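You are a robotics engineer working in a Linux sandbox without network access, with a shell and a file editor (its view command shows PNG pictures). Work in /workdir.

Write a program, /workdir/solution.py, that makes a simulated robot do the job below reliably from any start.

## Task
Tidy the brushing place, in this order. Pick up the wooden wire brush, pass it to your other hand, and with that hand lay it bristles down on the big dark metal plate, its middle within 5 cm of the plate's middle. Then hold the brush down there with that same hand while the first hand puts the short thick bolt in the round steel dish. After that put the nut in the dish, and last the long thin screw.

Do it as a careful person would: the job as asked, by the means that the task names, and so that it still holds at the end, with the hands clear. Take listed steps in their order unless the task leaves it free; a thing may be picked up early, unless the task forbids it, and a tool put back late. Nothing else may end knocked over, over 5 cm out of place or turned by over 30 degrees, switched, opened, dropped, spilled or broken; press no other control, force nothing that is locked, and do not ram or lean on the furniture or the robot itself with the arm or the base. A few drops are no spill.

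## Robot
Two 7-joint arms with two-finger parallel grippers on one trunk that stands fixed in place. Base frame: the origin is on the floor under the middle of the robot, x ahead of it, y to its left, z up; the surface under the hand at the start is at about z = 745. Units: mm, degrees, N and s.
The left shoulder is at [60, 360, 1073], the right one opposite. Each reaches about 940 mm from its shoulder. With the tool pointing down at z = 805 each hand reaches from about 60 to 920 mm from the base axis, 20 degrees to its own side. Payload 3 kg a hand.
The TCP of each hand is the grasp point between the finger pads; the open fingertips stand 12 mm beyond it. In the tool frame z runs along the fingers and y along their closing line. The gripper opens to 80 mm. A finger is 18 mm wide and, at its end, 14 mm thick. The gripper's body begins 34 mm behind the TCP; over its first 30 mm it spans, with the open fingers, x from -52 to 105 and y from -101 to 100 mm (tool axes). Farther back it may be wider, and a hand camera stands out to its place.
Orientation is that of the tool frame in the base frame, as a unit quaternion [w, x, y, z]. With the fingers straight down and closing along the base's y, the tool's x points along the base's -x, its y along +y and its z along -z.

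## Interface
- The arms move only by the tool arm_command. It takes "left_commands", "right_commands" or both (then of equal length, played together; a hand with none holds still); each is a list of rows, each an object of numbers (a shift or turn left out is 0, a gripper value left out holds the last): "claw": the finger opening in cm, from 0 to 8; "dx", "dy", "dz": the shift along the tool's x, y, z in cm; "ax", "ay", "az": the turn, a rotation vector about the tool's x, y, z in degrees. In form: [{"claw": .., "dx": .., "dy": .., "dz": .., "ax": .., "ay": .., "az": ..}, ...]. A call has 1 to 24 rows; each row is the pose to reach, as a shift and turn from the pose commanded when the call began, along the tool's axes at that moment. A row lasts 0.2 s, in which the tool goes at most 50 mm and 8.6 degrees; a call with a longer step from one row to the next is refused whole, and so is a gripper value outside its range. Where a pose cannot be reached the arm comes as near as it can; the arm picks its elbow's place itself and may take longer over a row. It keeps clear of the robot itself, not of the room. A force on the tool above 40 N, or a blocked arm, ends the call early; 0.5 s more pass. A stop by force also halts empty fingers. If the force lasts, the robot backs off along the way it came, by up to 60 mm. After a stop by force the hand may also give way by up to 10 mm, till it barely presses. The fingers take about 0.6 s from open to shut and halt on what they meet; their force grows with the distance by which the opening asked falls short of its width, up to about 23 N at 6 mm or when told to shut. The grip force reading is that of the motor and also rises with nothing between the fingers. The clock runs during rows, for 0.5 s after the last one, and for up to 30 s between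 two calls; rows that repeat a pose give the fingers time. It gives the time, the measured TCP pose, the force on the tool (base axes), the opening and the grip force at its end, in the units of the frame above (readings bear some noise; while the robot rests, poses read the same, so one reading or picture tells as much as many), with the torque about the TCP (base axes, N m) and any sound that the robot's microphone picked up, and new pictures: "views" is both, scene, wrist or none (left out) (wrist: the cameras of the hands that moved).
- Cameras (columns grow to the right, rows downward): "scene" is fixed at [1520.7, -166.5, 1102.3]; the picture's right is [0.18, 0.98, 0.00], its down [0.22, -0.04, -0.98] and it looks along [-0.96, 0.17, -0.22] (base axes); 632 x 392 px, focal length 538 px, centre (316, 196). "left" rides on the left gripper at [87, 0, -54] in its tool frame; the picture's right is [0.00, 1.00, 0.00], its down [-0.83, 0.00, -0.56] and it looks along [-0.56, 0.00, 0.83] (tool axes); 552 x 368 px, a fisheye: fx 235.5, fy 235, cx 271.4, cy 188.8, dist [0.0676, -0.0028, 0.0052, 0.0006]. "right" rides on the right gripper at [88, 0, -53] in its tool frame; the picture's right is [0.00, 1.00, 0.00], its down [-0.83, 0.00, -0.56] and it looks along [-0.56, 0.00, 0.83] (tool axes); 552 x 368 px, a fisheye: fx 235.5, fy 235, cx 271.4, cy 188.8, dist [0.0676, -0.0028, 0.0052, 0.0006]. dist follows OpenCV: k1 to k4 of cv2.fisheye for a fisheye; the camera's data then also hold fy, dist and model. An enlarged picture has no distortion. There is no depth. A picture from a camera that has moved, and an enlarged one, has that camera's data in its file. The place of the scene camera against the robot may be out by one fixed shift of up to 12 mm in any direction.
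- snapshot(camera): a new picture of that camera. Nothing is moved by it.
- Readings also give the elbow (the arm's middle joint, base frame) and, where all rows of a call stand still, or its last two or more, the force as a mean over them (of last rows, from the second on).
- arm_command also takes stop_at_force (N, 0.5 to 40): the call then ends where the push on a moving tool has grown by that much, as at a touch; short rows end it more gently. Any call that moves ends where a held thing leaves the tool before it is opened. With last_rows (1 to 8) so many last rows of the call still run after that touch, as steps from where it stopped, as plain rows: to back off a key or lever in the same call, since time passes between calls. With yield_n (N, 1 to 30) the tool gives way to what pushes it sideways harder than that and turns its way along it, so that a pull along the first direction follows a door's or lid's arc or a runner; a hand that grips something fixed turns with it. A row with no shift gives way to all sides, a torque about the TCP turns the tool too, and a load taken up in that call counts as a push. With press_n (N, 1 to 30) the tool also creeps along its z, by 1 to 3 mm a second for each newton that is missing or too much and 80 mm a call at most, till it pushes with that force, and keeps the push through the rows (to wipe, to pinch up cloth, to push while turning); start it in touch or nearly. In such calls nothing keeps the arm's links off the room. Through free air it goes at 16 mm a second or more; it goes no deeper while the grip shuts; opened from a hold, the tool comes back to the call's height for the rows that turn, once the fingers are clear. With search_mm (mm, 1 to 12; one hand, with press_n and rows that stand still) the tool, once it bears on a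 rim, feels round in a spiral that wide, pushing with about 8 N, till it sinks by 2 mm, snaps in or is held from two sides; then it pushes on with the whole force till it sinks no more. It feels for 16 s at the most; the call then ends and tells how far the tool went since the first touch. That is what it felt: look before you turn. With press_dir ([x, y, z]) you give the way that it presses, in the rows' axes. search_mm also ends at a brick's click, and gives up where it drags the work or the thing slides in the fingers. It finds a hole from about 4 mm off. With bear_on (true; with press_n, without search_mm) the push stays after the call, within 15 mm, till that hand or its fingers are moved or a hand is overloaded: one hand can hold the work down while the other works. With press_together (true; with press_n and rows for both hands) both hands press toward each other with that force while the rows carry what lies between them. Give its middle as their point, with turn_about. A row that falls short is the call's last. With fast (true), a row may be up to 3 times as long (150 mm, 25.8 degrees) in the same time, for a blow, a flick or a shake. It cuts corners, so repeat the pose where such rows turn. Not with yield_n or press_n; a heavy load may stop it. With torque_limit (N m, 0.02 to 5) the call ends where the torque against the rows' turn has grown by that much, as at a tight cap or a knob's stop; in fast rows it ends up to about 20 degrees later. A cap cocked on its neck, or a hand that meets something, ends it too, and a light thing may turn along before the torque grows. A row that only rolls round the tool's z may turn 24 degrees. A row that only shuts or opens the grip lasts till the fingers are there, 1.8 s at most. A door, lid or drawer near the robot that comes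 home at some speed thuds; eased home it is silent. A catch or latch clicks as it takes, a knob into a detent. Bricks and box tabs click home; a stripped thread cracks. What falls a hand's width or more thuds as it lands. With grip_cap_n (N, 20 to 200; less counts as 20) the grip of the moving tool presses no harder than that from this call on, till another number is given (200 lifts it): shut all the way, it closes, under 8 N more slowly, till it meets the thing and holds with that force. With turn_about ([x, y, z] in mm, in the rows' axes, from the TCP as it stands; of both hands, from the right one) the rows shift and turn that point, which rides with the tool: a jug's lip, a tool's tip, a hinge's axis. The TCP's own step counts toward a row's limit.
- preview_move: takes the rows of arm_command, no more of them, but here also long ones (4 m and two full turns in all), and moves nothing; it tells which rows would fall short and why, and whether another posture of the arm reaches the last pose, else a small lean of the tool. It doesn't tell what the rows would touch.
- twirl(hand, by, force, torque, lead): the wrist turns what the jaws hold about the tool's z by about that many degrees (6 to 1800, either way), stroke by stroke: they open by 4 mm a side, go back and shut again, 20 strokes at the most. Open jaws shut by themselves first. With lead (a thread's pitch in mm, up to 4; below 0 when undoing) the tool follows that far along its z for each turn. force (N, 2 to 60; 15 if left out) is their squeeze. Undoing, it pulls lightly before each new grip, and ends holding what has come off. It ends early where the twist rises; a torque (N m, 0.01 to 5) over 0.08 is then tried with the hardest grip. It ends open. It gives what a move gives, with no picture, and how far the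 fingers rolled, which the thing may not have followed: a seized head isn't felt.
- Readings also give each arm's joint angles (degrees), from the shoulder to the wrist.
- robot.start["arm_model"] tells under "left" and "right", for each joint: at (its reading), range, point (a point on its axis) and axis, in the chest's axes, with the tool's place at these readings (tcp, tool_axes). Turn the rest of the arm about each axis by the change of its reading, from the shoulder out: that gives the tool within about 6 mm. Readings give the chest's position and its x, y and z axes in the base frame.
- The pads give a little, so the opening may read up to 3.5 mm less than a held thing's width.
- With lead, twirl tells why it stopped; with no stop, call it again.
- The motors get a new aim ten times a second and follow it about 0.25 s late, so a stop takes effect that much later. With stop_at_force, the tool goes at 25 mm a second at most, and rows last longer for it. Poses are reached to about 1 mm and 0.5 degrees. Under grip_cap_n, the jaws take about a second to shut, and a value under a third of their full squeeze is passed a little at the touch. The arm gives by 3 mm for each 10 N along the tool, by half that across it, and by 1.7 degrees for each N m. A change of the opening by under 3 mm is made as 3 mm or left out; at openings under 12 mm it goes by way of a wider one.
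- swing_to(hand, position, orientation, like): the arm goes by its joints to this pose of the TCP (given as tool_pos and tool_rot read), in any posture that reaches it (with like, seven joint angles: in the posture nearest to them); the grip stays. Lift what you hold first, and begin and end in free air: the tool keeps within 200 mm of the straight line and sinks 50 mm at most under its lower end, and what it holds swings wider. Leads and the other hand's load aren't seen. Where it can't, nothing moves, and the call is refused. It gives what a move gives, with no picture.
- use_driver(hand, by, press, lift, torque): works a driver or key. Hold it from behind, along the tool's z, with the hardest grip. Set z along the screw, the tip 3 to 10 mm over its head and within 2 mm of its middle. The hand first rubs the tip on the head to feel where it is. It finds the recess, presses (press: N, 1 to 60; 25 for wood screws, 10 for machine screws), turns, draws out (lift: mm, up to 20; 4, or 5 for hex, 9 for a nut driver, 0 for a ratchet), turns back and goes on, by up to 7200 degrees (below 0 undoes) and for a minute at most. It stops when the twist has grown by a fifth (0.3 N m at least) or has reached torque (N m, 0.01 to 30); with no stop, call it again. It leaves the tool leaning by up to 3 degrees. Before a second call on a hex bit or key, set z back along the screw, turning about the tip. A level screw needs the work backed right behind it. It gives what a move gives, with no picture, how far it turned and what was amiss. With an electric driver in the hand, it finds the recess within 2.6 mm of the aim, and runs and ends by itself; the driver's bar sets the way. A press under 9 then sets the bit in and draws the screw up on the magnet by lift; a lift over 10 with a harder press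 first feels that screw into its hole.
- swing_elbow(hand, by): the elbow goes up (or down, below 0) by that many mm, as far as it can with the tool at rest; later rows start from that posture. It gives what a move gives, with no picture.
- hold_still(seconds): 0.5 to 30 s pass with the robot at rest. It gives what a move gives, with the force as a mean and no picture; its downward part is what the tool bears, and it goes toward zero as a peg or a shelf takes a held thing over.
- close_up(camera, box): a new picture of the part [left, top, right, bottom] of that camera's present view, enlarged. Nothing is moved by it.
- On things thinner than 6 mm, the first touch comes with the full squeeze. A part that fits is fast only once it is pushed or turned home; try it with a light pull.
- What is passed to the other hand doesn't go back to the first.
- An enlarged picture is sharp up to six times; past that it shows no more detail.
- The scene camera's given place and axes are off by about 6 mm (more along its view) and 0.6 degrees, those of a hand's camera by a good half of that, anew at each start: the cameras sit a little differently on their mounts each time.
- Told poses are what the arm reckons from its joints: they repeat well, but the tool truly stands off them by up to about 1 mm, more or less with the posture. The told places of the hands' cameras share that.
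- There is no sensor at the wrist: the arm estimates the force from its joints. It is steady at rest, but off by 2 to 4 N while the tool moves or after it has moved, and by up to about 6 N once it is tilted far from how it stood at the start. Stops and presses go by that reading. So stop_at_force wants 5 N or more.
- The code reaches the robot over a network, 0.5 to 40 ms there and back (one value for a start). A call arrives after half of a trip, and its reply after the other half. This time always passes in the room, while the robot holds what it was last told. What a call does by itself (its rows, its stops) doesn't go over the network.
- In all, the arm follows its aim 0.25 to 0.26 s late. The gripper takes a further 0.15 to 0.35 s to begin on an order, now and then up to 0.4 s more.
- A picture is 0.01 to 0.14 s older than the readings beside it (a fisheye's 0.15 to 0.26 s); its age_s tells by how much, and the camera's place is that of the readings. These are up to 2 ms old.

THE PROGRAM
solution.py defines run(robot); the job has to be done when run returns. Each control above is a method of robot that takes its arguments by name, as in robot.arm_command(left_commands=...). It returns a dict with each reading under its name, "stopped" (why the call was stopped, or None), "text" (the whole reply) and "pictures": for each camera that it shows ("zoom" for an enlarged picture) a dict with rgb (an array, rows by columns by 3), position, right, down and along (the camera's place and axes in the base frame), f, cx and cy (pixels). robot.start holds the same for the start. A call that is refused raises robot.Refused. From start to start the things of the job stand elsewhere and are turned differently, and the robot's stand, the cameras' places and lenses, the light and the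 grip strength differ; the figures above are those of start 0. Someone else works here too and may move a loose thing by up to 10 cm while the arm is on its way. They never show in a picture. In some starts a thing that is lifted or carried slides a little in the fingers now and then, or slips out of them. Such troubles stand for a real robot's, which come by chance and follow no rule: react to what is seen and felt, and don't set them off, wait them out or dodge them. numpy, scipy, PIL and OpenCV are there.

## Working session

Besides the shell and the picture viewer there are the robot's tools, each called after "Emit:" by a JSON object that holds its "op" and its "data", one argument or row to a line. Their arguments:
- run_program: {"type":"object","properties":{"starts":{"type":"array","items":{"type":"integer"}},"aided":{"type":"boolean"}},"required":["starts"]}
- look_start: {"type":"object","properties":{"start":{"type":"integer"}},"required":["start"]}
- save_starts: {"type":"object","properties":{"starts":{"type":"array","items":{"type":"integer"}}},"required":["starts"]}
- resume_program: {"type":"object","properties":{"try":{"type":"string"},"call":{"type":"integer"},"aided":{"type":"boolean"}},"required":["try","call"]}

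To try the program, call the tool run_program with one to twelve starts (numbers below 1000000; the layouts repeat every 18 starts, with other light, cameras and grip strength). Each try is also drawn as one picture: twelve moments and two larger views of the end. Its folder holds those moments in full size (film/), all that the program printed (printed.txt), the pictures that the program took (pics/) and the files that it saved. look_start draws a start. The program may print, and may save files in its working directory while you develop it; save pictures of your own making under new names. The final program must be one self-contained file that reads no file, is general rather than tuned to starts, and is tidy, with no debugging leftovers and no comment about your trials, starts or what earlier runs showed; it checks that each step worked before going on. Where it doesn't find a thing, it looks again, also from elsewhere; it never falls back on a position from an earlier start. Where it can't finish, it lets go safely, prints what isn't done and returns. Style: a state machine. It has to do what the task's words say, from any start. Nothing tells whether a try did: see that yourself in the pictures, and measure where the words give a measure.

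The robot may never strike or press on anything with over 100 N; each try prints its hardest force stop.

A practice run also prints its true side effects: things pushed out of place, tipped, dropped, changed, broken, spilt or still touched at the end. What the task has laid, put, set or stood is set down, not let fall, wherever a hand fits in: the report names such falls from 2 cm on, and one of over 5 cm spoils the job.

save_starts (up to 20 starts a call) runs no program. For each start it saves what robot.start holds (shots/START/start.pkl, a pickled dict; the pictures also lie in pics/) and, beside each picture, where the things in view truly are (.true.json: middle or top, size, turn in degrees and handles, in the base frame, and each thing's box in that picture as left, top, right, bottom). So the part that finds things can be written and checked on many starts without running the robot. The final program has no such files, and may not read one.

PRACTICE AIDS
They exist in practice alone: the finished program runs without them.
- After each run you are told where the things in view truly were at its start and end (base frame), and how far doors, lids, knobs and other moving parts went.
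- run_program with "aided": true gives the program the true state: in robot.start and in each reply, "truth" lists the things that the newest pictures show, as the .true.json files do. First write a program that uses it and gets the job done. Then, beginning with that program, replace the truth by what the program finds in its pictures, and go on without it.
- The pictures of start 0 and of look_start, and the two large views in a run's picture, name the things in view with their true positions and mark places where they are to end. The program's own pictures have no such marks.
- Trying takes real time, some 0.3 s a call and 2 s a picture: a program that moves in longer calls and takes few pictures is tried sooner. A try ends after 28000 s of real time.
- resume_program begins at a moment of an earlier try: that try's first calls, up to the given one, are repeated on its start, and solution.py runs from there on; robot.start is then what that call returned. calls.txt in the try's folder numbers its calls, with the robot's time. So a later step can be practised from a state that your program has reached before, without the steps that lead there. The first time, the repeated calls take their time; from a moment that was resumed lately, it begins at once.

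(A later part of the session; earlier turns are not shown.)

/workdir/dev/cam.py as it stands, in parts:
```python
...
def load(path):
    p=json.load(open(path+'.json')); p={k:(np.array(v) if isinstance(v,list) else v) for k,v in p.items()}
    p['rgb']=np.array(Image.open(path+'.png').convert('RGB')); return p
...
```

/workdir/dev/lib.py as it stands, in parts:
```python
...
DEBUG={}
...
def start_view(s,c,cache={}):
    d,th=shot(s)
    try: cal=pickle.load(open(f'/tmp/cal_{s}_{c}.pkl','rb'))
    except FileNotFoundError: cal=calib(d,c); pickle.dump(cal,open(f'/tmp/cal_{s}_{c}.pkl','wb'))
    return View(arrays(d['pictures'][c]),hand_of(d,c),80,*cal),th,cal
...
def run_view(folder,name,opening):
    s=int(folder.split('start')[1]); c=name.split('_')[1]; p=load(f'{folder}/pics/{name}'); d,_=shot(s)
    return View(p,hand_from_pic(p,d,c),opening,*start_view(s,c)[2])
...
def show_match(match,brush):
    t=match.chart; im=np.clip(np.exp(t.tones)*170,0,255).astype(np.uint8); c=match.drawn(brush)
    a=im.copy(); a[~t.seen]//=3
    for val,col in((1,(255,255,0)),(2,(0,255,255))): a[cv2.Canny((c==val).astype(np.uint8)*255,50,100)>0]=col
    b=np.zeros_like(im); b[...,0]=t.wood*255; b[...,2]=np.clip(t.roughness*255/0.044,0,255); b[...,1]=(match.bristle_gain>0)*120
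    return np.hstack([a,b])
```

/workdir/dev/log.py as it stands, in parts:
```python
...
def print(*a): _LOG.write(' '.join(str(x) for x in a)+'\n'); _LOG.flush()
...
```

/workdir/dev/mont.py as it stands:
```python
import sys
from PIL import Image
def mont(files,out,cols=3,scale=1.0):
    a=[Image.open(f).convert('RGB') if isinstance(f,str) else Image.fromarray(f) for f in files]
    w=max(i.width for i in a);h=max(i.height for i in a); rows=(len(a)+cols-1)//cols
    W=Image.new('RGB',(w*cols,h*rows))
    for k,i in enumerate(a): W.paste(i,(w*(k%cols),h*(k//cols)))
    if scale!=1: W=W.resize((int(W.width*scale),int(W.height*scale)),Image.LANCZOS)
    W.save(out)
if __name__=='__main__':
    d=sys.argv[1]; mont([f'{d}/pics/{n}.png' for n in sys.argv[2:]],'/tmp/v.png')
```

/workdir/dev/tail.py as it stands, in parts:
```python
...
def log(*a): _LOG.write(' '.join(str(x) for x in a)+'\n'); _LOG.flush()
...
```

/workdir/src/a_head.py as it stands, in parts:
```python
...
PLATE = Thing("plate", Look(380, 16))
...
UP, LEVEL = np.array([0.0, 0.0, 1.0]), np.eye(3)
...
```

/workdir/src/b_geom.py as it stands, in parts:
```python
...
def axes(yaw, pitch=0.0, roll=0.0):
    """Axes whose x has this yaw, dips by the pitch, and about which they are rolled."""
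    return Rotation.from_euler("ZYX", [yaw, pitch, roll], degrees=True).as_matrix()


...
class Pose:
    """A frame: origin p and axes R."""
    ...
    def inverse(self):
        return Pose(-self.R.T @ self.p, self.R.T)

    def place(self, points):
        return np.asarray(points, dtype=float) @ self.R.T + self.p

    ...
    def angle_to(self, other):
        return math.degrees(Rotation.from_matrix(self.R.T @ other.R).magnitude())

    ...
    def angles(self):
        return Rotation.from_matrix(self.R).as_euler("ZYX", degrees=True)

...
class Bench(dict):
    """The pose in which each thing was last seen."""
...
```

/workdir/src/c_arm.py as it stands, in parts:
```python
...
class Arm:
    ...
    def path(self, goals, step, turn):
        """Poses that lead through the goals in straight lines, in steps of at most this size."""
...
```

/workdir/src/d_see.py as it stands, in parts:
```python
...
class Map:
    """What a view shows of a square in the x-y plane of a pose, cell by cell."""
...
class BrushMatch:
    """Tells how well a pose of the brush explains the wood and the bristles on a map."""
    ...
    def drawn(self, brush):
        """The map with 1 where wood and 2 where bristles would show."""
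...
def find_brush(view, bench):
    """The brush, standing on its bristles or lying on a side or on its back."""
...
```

View /workdir/runs/016_start2/film.png

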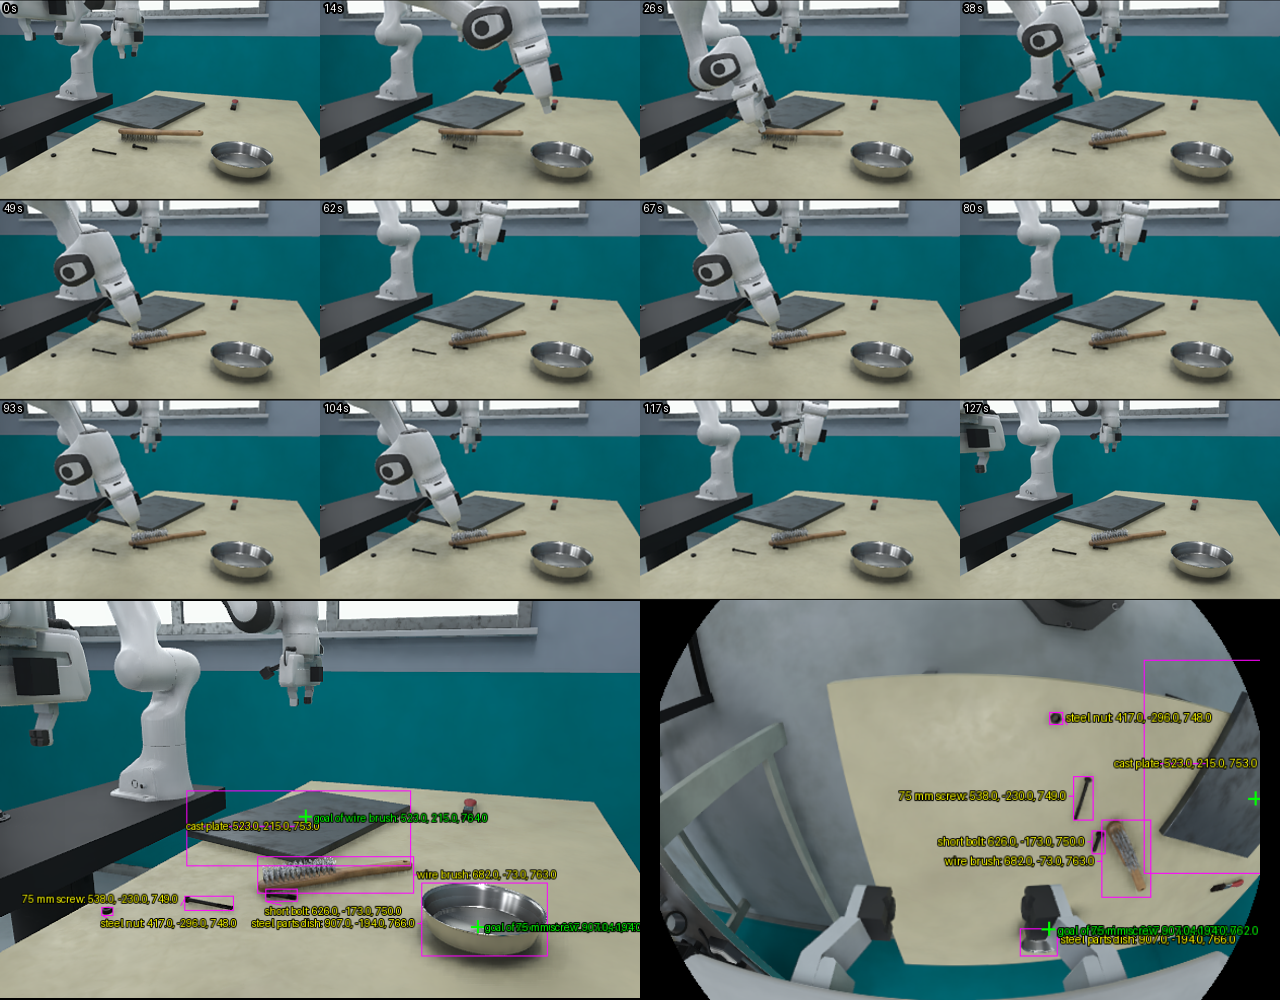

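```bash
cd /workdir && ls runs/016_start2/pics | head -50 | tr '\n' ' '; cat dev/cam.py; head -30 runs/016_start2/calls.txt | cut -c1-150
```

```text
000_left.json 000_left.png 000_right.json 000_right.png 000_scene.json 000_scene.png 006_left.json 006_left.png 010_right.json 010_right.png 016_right.json 016_right.png 019_right.json 019_right.png 036_right.json 036_right.png 040_right.json 040_right.png 043_right.json 043_right.png 050_right.json 050_right.png 054_right.json 054_right.png 061_right.json 061_right.png 064_right.json 064_right.png 071_right.json 071_right.png 075_right.json 075_right.png 082_right.json 082_right.png 085_right.json 085_right.png 092_right.json 092_right.png 096_right.json 096_right.png 103_right.json 103_right.png 106_right.json 106_right.png 113_right.json 113_right.png 117_right.json 117_right.png 124_right.json 124_right.png import numpy as np, json, pickle, cv2, math
from PIL import Image
def project(p,P):
    P=np.asarray(P,float)-p['position']; x,y,z=P@p['right'],P@p['down'],P@p['along']
    if 'dist' not in p: return np.stack([p['cx']+p['f']*x/z,p['cy']+p['f']*y/z],-1)
    r=np.hypot(x,y)+1e-9; t=np.arctan2(r,z); k=p['dist']; d=t*(1+k[0]*t**2+k[1]*t**4+k[2]*t**6+k[3]*t**8)/r
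    return np.stack([p['cx']+p['f']*x*d,p['cy']+p['fy']*y*d],-1)
def shot(s):
    d=pickle.load(open(f'/workdir/shots/{s}/start.pkl','rb')); th={}
    for c in ['scene','left','right']:
        for t in json.load(open(f'/workdir/shots/{s}/pics/000_{c}.true.json'))['things']: th[t['name']]=t
    return d,th
def load(path):
    p=json.load(open(path+'.json')); p={k:(np.array(v) if isinstance(v,list) else v) for k,v in p.items()}
    p['rgb']=np.array(Image.open(path+'.png').convert('RGB')); return p
def unit(a): return np.array([math.cos(math.radians(a)),math.sin(math.radians(a)),0])
1 4.3 s arm_command
2 6.9 s arm_command
3 9.4 s arm_command
4 10.4 s hold_still
5 10.4 s snapshot
6 13.8 s arm_command
7 14.9 s hold_still
8 14.9 s snapshot
9 17.6 s arm_command
10 18.4 s arm_command
11 20.3 s arm_command
12 21.3 s hold_still
13 21.3 s snapshot
14 24.1 s arm_command
15 25.1 s hold_still
16 25.1 s snapshot
17 26.1 s arm_command
18 27.6 s arm_command
19 29.1 s arm_command
20 30.5 s arm_command
21 31.9 s arm_command
22 31.9 s preview_move
23 34.0 s arm_command
24 35.6 s arm_command
25 37.8 s arm_command
26 38.5 s arm_command
27 39.3 s arm_command
28 41.0 s arm_command
29 42.0 s hold_still
30 42.0 s snapshot
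```

```bash
cd /workdir && cat > /tmp/mk.py <<'EOF'
import sys,re,os
sys.path.insert(0,'/workdir/dev')
from lib import *
out=[]
for d in sorted(glob.glob('runs/016_*')+glob.glob('runs/01[7-9]_*')+glob.glob('runs/02*')):
    if not os.path.exists(d+'/log.txt'): continue
    L=[l for l in open(d+'/log.txt') if re.match(r'\s+(spot|find_brush_near|find_held_brush|find_dish)',l)][6:]
    pics=sorted(os.path.basename(p)[:-4] for p in glob.glob(d+'/pics/*.png') if '000_' not in p)
    if len(L)!=len(pics): print('mismatch',d,len(L),len(pics)); continue
    plate=None
    for l,p in zip(L,pics):
        v=[np.array(x.split(),float) for x in re.findall(r'\[([-\d. e+]+)\]',l)]
        if 'plate' in l and len(v)>=2: plate=(v[0],v[1][0])
        if re.match(r'\s+spot . brush',l) and 'ERR' in l:
            t=Pose(v[0],axes(*v[1]))@Pose(v[2],axes(*v[3])).inverse()
            out.append((d,p,t.p,t.R,plate))
pickle.dump(out,open('/tmp/brushset.pkl','wb')); print(len(out), collections.Counter(int(round(abs(Pose(o[2],o[3]).angles[2])/90)) for o in out))
EOF
python3 /tmp/mk.py
cat > /tmp/cl.py <<'EOF'
import sys
sys.path.insert(0,'/workdir/dev')
from lib import *
S=pickle.load(open('/tmp/brushset.pkl','rb'))
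ims=[];seen=set()
for d,p,tp,tR,pl in S:
    t=Pose(tp,tR)
    k=(d,round(t.angles[2]/90)%4)
    if k in seen or (k[1]!=2): continue
    seen.add(k)
    v=run_view(d,p,80); m=BrushMatch(Map(v,Pose(t.p,axes(t.heading)),150,1.0))
    im=show_match(m,t)[110:190]; ims.append(im); print(d,p,t.angles)
mont(ims,'/tmp/v.png',cols=1,scale=1.8)
EOF
python3 /tmp/cl.py
```

```text
100 Counter({0: 48, 2: 29, 1: 23})
runs/016_start0 036_right [  58.1    0.  -178. ]
runs/016_start1 036_right [-132.   -0.  178.]
runs/016_start10 048_right [ -15.    0. -178.]
runs/016_start2 036_right [-139.    0.  178.]
runs/016_start5 061_right [ 66.9  -0.  178. ]
runs/016_start6 036_right [-149.1   -0.   178. ]
runs/016_start8 037_right [111.  -0. 178.]
```

View /tmp/v.png

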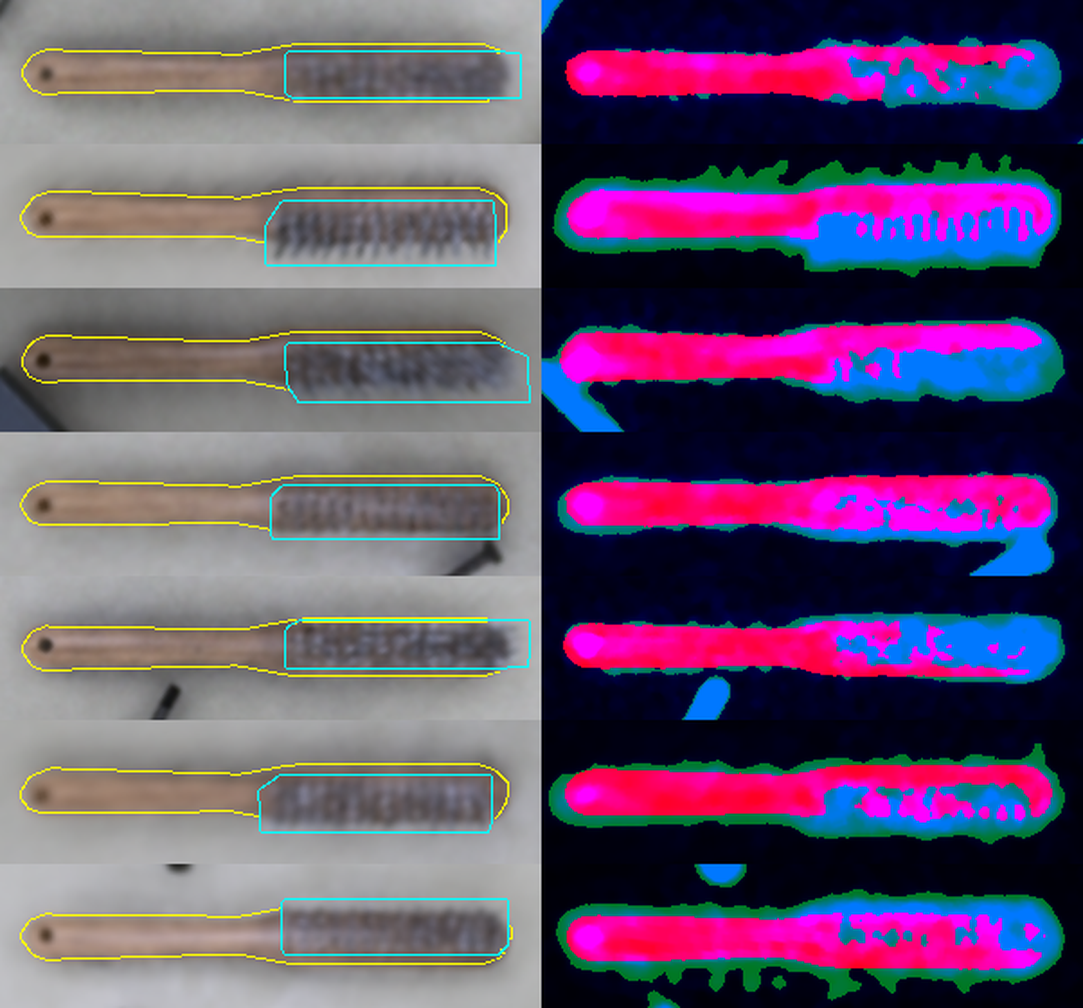

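```bash
cd /workdir && cat > /tmp/cl2.py <<'EOF'
import sys
sys.path.insert(0,'/workdir/dev')
from lib import *
S=pickle.load(open('/tmp/brushset.pkl','rb'))
np.set_printoptions(precision=2,suppress=True,linewidth=200)
seen=set()
for d,p,tp,tR,pl in S:
    t=Pose(tp,tR)
    k=(d,round(t.angles[2]/90)%4)
    if k in seen: continue
    seen.add(k)
    v=run_view(d,p,80); ch=Map(v,Pose(t.p,axes(t.heading)),150,1.0); m=BrushMatch(ch); c=m.drawn(t)
    x=t.inverse().place(ch.points)[...,0]
    er=lambda a: cv2.erode(a.astype(np.uint8),np.ones((5,5)))>0
    q=lambda a,mask: np.percentile(a[mask],[10,50,90]) if mask.sum()>20 else None
    ref=np.percentile(ch.redness[ch.wood],75)
    print(d[5:],k[1],'ref %.2f'%ref,'handle',q(ch.redness/ref,er(c==1)&(x<-10)),'head',q(ch.redness/ref,er(c==1)&(x>10)),'bristle',q(ch.redness/ref,er(c==2)),'| rough head',q(ch.roughness/np.median(ch.roughness),er(c==1)&(x>10)),'br',q(ch.roughness/np.median(ch.roughness),er(c==2)))
EOF
python3 /tmp/cl2.py | sort -k2,2
```

```text
016_start0 0 ref 0.19 handle [0.72 0.86 1.  ] head [0.79 0.99 1.16] bristle None | rough head [1.85 2.66 4.5 ] br None
016_start1 0 ref 0.20 handle [0.81 0.97 1.1 ] head [0.68 0.91 1.07] bristle None | rough head [ 9.   12.   17.98] br None
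016_start10 0 ref 0.21 handle [0.65 0.86 1.01] head [0.73 0.99 1.1 ] bristle None | rough head [3.82 5.86 9.86] br None
016_start11 0 ref 0.18 handle [0.8  0.95 1.04] head [0.75 0.97 1.14] bristle None | rough head [2.62 4.23 6.11] br None
016_start2 0 ref 0.18 handle [0.8  0.96 1.04] head [0.75 0.94 1.11] bristle None | rough head [2.2  3.25 4.56] br None
016_start3 0 ref 0.19 handle [0.83 0.99 1.1 ] head [0.81 0.93 1.03] bristle None | rough head [ 5.79  8.35 12.4 ] br None
016_start4 0 ref 0.21 handle [0.66 0.89 1.  ] head [0.83 0.99 1.09] bristle None | rough head [ 5.27  7.42 12.98] br None
016_start5 0 ref 0.21 handle [0.7  0.84 0.96] head [0.84 1.   1.12] bristle None | rough head [2.68 4.   6.27] br None
016_start6 0 ref 0.20 handle [0.71 0.99 1.05] head [0.84 0.94 1.02] bristle None | rough head [4.11 5.96 8.4 ] br None
016_start7 0 ref 0.19 handle [0.75 0.91 1.03] head [0.7  0.96 1.13] bristle None | rough head [2.42 3.65 6.21] br None
016_start8 0 ref 0.19 handle [0.75 0.96 1.05] head [0.7  0.96 1.08] bristle None | rough head [ 5.01  7.54 12.43] br None
016_start9 0 ref 0.20 handle [0.77 0.89 1.01] head [0.81 0.99 1.1 ] bristle None | rough head [ 6.01  8.36 14.64] br None
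016_start0 1 ref 0.17 handle [0.84 0.97 1.09] head [0.74 0.92 1.07] bristle [-0.44 -0.31 -0.15] | rough head [2.33 3.3  5.56] br [2.86 5.38 9.56]
016_start4 1 ref 0.17 handle [0.6  0.95 1.07] head [0.86 1.   1.08] bristle [-0.36 -0.25 -0.07] | rough head [ 7.6  11.12 16.17] br [ 7.24 21.73 38.17]
016_start5 1 ref 0.17 handle [0.84 0.96 1.07] head [0.78 0.98 1.09] bristle [-0.41 -0.29  0.04] | rough head [2.61 4.12 7.01] br [ 5.62 11.13 19.02]
016_start7 1 ref 0.16 handle [0.72 0.9  1.  ] head [0.59 0.93 1.11] bristle [-0.5  -0.34  0.67] | rough head [1.97 2.64 3.7 ] br [ 4.3  10.04 15.77]
016_start8 1 ref 0.17 handle [0.75 0.91 1.06] head [0.71 0.99 1.09] bristle [-0.33 -0.26  0.17] | rough head [ 4.37  6.77 13.16] br [15.83 27.21 43.37]
016_start9 1 ref 0.17 handle [0.68 0.88 1.01] head [0.85 1.02 1.12] bristle [-0.45 -0.31  0.36] | rough head [3.43 4.92 7.67] br [ 6.77 13.67 25.42]
016_start0 2 ref 0.17 handle [0.86 1.01 1.17] head None bristle [0.11 0.34 0.63] | rough head None br [3.98 5.6  7.46]
016_start1 2 ref 0.18 handle [0.85 1.03 1.16] head [0.83 0.87 0.94] bristle [-0.03  0.21  0.56] | rough head [14.55 20.72 24.85] br [16.62 32.4  46.4 ]
016_start10 2 ref 0.18 handle [0.74 0.98 1.1 ] head [0.84 0.91 0.97] bristle [-0.11  0.01  0.41] | rough head [ 8.07 10.91 13.08] br [ 4.08  9.75 17.02]
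016_start2 2 ref 0.16 handle [0.9  1.05 1.21] head [0.8  0.85 0.92] bristle [0.21 0.55 0.8 ] | rough head [3.71 4.69 6.58] br [ 5.27  8.23 11.14]
016_start5 2 ref 0.17 handle [0.84 1.   1.12] head None bristle [-0.01  0.25  0.56] | rough head None br [ 6.53 11.18 15.77]
016_start6 2 ref 0.19 handle [0.82 1.03 1.12] head [0.63 0.71 1.02] bristle [0.06 0.33 0.58] | rough head [ 4.06  7.44 11.15] br [ 9.56 15.54 22.27]
016_start8 2 ref 0.16 handle [0.85 1.   1.1 ] head [0.99 1.05 1.11] bristle [0.07 0.44 0.68] | rough head [ 6.35 12.58 17.82] br [12.1  19.9  28.01]
016_start11 3 ref 0.16 handle [0.84 0.98 1.06] head [0.87 0.93 1.12] bristle [-0.5  -0.37 -0.02] | rough head [ 7.86 10.6  11.96] br [ 6.61 20.88 39.81]
016_start5 3 ref 0.19 handle [0.8  0.93 1.09] head [0.74 0.94 1.08] bristle [-0.64 -0.37 -0.15] | rough head [4.67 6.87 9.63] br [ 4.97  7.36 10.55]
016_start7 3 ref 0.17 handle [0.8  0.91 1.05] head [0.78 0.97 1.13] bristle [-0.57 -0.38 -0.12] | rough head [ 6.4   8.59 10.67] br [ 6.8   9.05 12.2 ]
016_start9 3 ref 0.18 handle [0.75 0.91 1.06] head [0.79 0.97 1.11] bristle [-0.41 -0.26 -0.08] | rough head [11.89 17.1  22.26] br [10.63 15.39 25.18]
```

```bash
cd /workdir && cat > /tmp/cl3.py <<'EOF'
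import sys
sys.path.insert(0,'/workdir/dev')
from lib import *
import lib
from multiprocessing import Pool
S=pickle.load(open('/tmp/brushset.pkl','rb'))
mode=sys.argv[1]
def init(self,chart):
    self.chart=chart
    rough=chart.roughness > 3*np.median(chart.roughness[chart.seen])
    ref=np.percentile(chart.redness[chart.wood],75); r=chart.redness/ref
    if mode=='old':
        self.wood_gain=(2.0*chart.wood-1)*chart.seen; self.bristle_gain=((~chart.wood&rough)-0.5)*chart.seen
    elif mode=='soft':
        self.wood_gain=np.where(chart.redness<0.42,np.clip((r-0.45)/0.3,-1,1),-1)*chart.seen
        self.bristle_gain=np.where(rough,np.clip((0.8-r)/0.3,-1,0.5),-0.5)*chart.seen
    elif mode=='soft2':
        self.wood_gain=np.where(chart.redness<0.42,np.clip((r-0.45)/0.45,-1,1),-1)*chart.seen
        self.bristle_gain=np.where(rough,np.clip((0.85-r)/0.3,-1,0.6),-0.6)*chart.seen
    elif mode=='hard':
        self.wood_gain=(2.0*chart.wood-1)*chart.seen; self.bristle_gain=(((r<0.75)&rough)-0.5)*chart.seen
        self.wood_gain[chart.wood&(r<0.75)&rough]=0
BrushMatch.__init__=init
def f(o):
    d,p,tp,tR,pl=o; t=Pose(tp,tR); b=Bench()
    if pl: b[PLATE]=Pose(pl[0],axes(pl[1]))
    DEBUG.clear(); g=find_brush(run_view(d,p,80),b)
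    if 'brush' not in DEBUG: return d,p,None
    ov,sc,m,br=DEBUG['brush']; e=t.inverse()@br; s=sorted(sc)[::-1]
    return d,p,round(t.angles[2]),round(e.angle_to(Pose(e.p,LEVEL))),e.p,ov,(s[0]-s[1])/s[0]
for s in range(12): start_view(s,'left'); start_view(s,'right')
with Pool(2) as P: R=P.map(f,S)
for k in (0,1,2):
    r=[x for x in R if x[2] is not None and round(abs(x[2])/90)==k]
    ok=[x for x in r if x[3]<20]
    print(mode,'class',k,len(ok),'/',len(r),'margins',np.sort([100*x[6] for x in ok])[:5],'ov min %.2f'%min(x[5] for x in ok),'err',np.abs([x[4] for x in ok]).mean(0),np.abs([x[4] for x in ok]).max(0),'wrong',collections.Counter(x[0][5:] for x in r if x[3]>=20))
EOF
for m in old soft soft2 hard; do OMP_NUM_THREADS=1 python3 /tmp/cl3.py $m; done
```

```text
old class 0 48 / 48 margins [23.7 24.1 24.8 24.9 25.5] ov min 0.94 err [1.2 0.9 0. ] [3.4 4.  0. ] wrong Counter()
old class 1 23 / 23 margins [29.8 30.4 30.7 31.5 34.9] ov min 0.74 err [1.1 0.3 1.3] [2.8 0.6 3.4] wrong Counter()
old class 2 16 / 29 margins [12.  13.2 13.5 16.  17.7] ov min 0.62 err [1.7 1.3 0.3] [3.2 2.3 0.4] wrong Counter({'016_start2': 10, '016_start1': 2, '016_start8': 1})
soft class 0 48 / 48 margins [18.5 23.  23.7 23.9 24.2] ov min 0.94 err [1.2 1.  0. ] [3.1 3.9 0. ] wrong Counter()
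soft class 1 23 / 23 margins [27.  27.7 29.  29.3 31.4] ov min 0.74 err [1.  0.3 1.2] [3.  0.6 3.4] wrong Counter()
soft class 2 29 / 29 margins [ 2.3  5.5  8.9  9.9 10.2] ov min 0.51 err [1.3 1.1 0.3] [2.6 2.3 0.4] wrong Counter()
soft2 class 0 48 / 48 margins [12.6 20.4 21.4 21.7 22.2] ov min 0.94 err [1.2 1.  0. ] [4.1 3.9 0. ] wrong Counter()
soft2 class 1 23 / 23 margins [29.7 30.3 30.7 32.8 33.1] ov min 0.75 err [1.  0.3 1.2] [2.3 0.6 3.3] wrong Counter()
soft2 class 2 29 / 29 margins [15.1 16.7 17.3 17.7 17.8] ov min 0.51 err [0.9 1.1 0.3] [2.2 2.3 0.4] wrong Counter()
hard class 0 48 / 48 margins [11.7 23.5 25.1 25.1 25.2] ov min 0.94 err [1.3 1.  0. ] [4.  3.9 0. ] wrong Counter()
hard class 1 23 / 23 margins [25.6 26.1 30.9 31.5 32.9] ov min 0.75 err [1.2 0.3 1.2] [3.7 0.6 3.3] wrong Counter()
hard class 2 29 / 29 margins [17.2 18.8 20.3 21.6 21.8] ov min 0.51 err [1.5 1.  0.3] [4.7 2.  0.4] wrong Counter()
```

```bash
cd /workdir && sed -n 10,50p runs/013_start11/log.txt | cut -c1-220; grep -c "fell short" runs/01[2-6]*/log.txt | grep -v ":0"; cat dev/twist.py | head -60
```

```text
   contents 0 []
14s FIND_BRUSH wR 79.9 wL 79.9 FL [0.1, -1.6, 0.4] brush [413.0, -135.0, 765.0] -141.0 0
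   spot r brush [ 413.3 -135.4  774.5] [-140.6    0.     0. ] ERR [0.  0.5 0. ] [0.4 0.  0. ] tilt 0 0.98 [6934, 4938]
20s GRIP_BRUSH wR 79.9 wL 79.9 FL [1.8, -1.1, 1.0] brush [413.0, -135.0, 765.0] -141.0 0
   find_brush_near [ 412.  -134.4  774.5] [-140.8    0.     0. ] ERR [ 0.4 -1.1  0. ] [0.2 0.  0. ] tilt 0 0.96
31s PASS_BRUSH wR 30.0 wL 79.9 FL [-0.6, 0.7, 1.5] brush [413.0, -135.0, 765.0] -141.0 0
   move failed left goal [469.9  45.3 892.5] [ 90.   0. 180.] at [470.   56.2 896.7] [  92.6   -0.2 -179.9] spare 143 t: 37.7
left_tool_pos: [470.0, 56.2, 896.7]
left_tool_rot: [-0.002, 0.691, 0.723, 0.001]
left_wrist_force: [-0.1, -1.0, 1.4]
left_wrist_torque: [0.18, 0.07, 0.05]
left_grip_width: 79.9
left_grasp_force: 0.0
left_joint angles: [36.6, 9.8, -0.1, 135.1, -0.1, 35.4, -50.7]
left_elbow: [168.0, 280.1, 137 [36.6, 9.8, -0.1, 135.1, -0.1, 35.4, -50.7]
  !! Trouble the left arm fell short
38s RECOVER wR 30.0 wL 79.9 FL [-0.1, -1.0, 1.4] brush [601.0, 56.0, 807.0] -91.0 0
     stop: stopped in row 4 (right hand): the force on the tool changed by as much as was asked; the  F [0.4, -0.7, 1.3] [0.7, 1.5, -0.8]
50s FIND_BRUSH wR 45.9 wL 79.9 FL [1.4, -1.4, 1.7] brush [413.0, -135.0, 765.0] -141.0 0
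   spot r brush [ 414.4 -137.3  774.5] [-140.8    0.     0. ] ERR [0.4 2.7 0. ] [0.2 0.  0. ] tilt 0 0.97 [1970, 1867]
   spot r brush [ 413.7 -136.   774.5] [-140.8    0.     0. ] ERR [0.  1.2 0. ] [0.2 0.  0. ] tilt 0 0.97 [6920, 4946]
62s GRIP_BRUSH wR 79.9 wL 79.9 FL [1.7, 0.8, 0.1] brush [413.0, -135.0, 765.0] -141.0 0
   find_brush_near [ 412.9 -134.   774.5] [-140.8    0.     0. ] ERR [-0.6 -0.9  0. ] [0.2 0.  0. ] tilt 0 0.96
71s PASS_BRUSH wR 30.0 wL 79.9 FL [0.8, 0.1, 0.7] brush [413.0, -135.0, 765.0] -141.0 0
   find_held_brush [599.4  55.2 817.8] [-89.9   0.4  -0.2] ERR [ 0.8 -1.6  2.3] [ 0.1  0.4 -0.2] tilt 0 0.96
91s LAY_BRUSH wR 56.0 wL 29.8 FL [-0.1, 0.6, 0.7] brush [599.0, 56.0, 806.0] -90.0 0
     stop: stopped in row 14 (left hand): the force on the tool changed by as much as was asked; the  F [-1.3, -0.9, 0.3] [1.8, 0.3, 0.8]
   touch left 2.3 [495.  284.3 793. ] w 29.8
100s CHECK_BRUSH wR 56.0 wL 55.9 FL [1.3, -2.1, -0.3] brush [495.0, 295.0, 781.0] -90.0 0
   spot l plate [493.4 290.3 761. ] [90.  0.  0.] ERR [ 1.4 -1.7] 0.87
   spot l brush [495.3 294.7 790.5] [-90.2   0.    0. ] ERR [0.3 0.3 0. ] [-0.2  0.   0. ] tilt 0 0.96 [8042, 6058]
106s HOLD_DOWN wR 56.0 wL 79.8 FL [1.7, 0.3, 0.1] brush [495.0, 295.0, 781.0] -90.0 0
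   find_brush_near [494.4 294.6 790.5] [-90.   0.   0.] ERR [ 0.4 -0.6  0. ] [0. 0. 0.] tilt 0 0.97
     stop: stopped in row 11 (left hand): the force on the tool changed by as much as was asked; the  F [1.0, -0.3, 1.0] [0.8, 0.8, 0.6]
   touch left 0.5 [495.  235.  809.4] w 0.0
118s FIND_PART wR 56.0 wL 0.0 FL [-7.9, 3.7, 27.1] brush [495.0, 295.0, 781.0] -90.0 0
   spot r bolt [ 572.7 -219.9  749. ] [-180.    0.    0.] ERR [0.7 0.1] 
121s GRIP_PART wR 79.9 wL 0.0 FL [-1.2, 1.5, 11.4] brush [495.0, 295.0, 781.0] -90.0 0
   spot r bolt [ 571.6 -219.1  749. ] [-179.8    0.     0. ] ERR [-0.4  0.9] 
     stop: stopped in row 12 (right hand): the force on the tool changed by as much as was asked; the F [-2.9, 0.8, 11.7] [0.9, -0.2, -0.7]
   touch right 0.9 [ 571.3 -218.8  757.9] w 23.9
runs/012_start8/log.txt:1
runs/013_start11/log.txt:1
runs/013_start26/log.txt:1
runs/013_start8/log.txt:1
runs/016_start0/log.txt:3
runs/016_start5/log.txt:6
_LOG=open('log.txt','w')
def log(*a): _LOG.write(' '.join(str(x) for x in a)+'\n'); _LOG.flush()
def thing(link,name):
    for t in link.readings['truth']:
        if t['name']==name: return t
def true_brush(link):
    t=thing(link,'wire brush'); c=np.array(t['centre']); u=along(t['yaw']); h=np.array(t['handles'][0])-c; h-=u*(h@u)
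    v=np.cross(UP,u); roll=-np.sign(h@v)*t['tilt'] if t['tilt']>3 else 0
    R=axes(t['yaw'],0,roll); return Pose(c+13*R[:,2],R)
def twist(arm,brush,floor,sign,hd,amount=73):
    yaw,_,roll=brush.angles
    grip=Pose(brush.place([GRIP_HANDLE,0,0]),tool_axes(hd)); grip.p[2]=max(grip.p[2],floor+14)
    hold=brush.inverse()@grip; B=brush_points(); H=hand_points(20); tip=brush.place([120,0,0]); side=np.cross(UP,along(yaw))
    path=[]; n=12
    for k in range(1,n+1):
        r=roll+sign*amount*k/n; tip=tip-side*sign*math.radians(amount/n)*24
        for pitch in np.arange(min(5,2*k),30,0.5):
            b=Pose(tip,axes(yaw,pitch,r))@Pose([-120,0,0],np.eye(3)); b=b.shifted(UP*(floor-b.place(B)[:,2].min()))
            if (b@hold).place(H)[:,2].min()>floor+6 : break
        path.append(b@hold)
    log('pitch',pitch,'tcp',path[-1].p.round())
    pad=path[-1].place([0,40*np.sign(-path[-1].R[2,1]),0]); loc=path[-1].inverse().place(pad); H=hand_points(80)
    back=[]
    for k in range(1,7):
        R=Rotation.from_rotvec(-sign*along(yaw)*math.radians(6*k)).as_matrix()@path[-1].R
        q=Pose(pad-R@loc,R); back.append(q.shifted(UP*(floor+5-q.place(H)[:,2].min())))
    log('reach',arm.reaches(grip.backed(50),grip,*path,*back))
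    arm.move(grip.backed(80),opening=40); arm.move(grip,stop_at_force=8); arm.set_opening(0); log('w',arm.opening)
    arm.move(*path,step=12,turn=4); log('rolled',thing(arm.link,'wire brush'),arm.opening,arm.link.readings[arm.side+'_joint angles'])
    arm.link.call('snapshot',camera='scene')
    arm.command([{'claw':w} for w in np.linspace(2.4,8,8).tolist()]); log('opened',thing(arm.link,'wire brush'))
    arm.link.call('snapshot',camera='scene')
    arm.move(*back,step=6,turn=3); log('back',thing(arm.link,'wire brush'))
    arm.link.call('snapshot',camera='scene')
    out=arm.pose.shifted(-55*along(yaw)); arm.move(out,step=15); arm.move(out.shifted(100*UP),Pose(out.p+150*UP,tool_axes(hd))); log('done',thing(arm.link,'wire brush'))
def look(arm,target,dist):
    b=arm.bearing(target); cam=target+dist*(UP*math.cos(.35)-along(b)*math.sin(.35)); R=tool_axes(b+180,-6)
    arm.move(Pose(cam-R@CAMERA_IN_TOOL,R),opening=80); r=arm.link.call('snapshot',camera=arm.side)
    z=arm.link.call('close_up',camera=arm.side,box=[156,40,386,280])
    KEEP.append((r['pictures'][arm.side],z['pictures']['zoom'],(arm.pose.p,arm.pose.R),thing(arm.link,'wire brush')))
    import pickle; pickle.dump(KEEP,open('keep.pkl','wb'))
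KEEP=[]
def run(robot):
    link=Link(robot); L,R=Arm(link,'left'),Arm(link,'right')
    L.move(Pose([450,520,1000],tool_axes(180)))
    for sign in [1,-1,-1,1,1,1,1,1]:
        b=true_brush(link); look(R,b.p,320); b=true_brush(link); yaw=b.heading; hd=yaw if abs(yaw)>90 else yaw+180
        log('== from',b.angles.round(),b.p.round(),'sign',sign)
        try: twist(R,b,BENCH_Z,sign,hd)
        except Trouble as e: log('TROUBLE',e,link.readings['right_joint angles']); R.set_opening(80); R.move(R.pose.shifted(120*UP))
```

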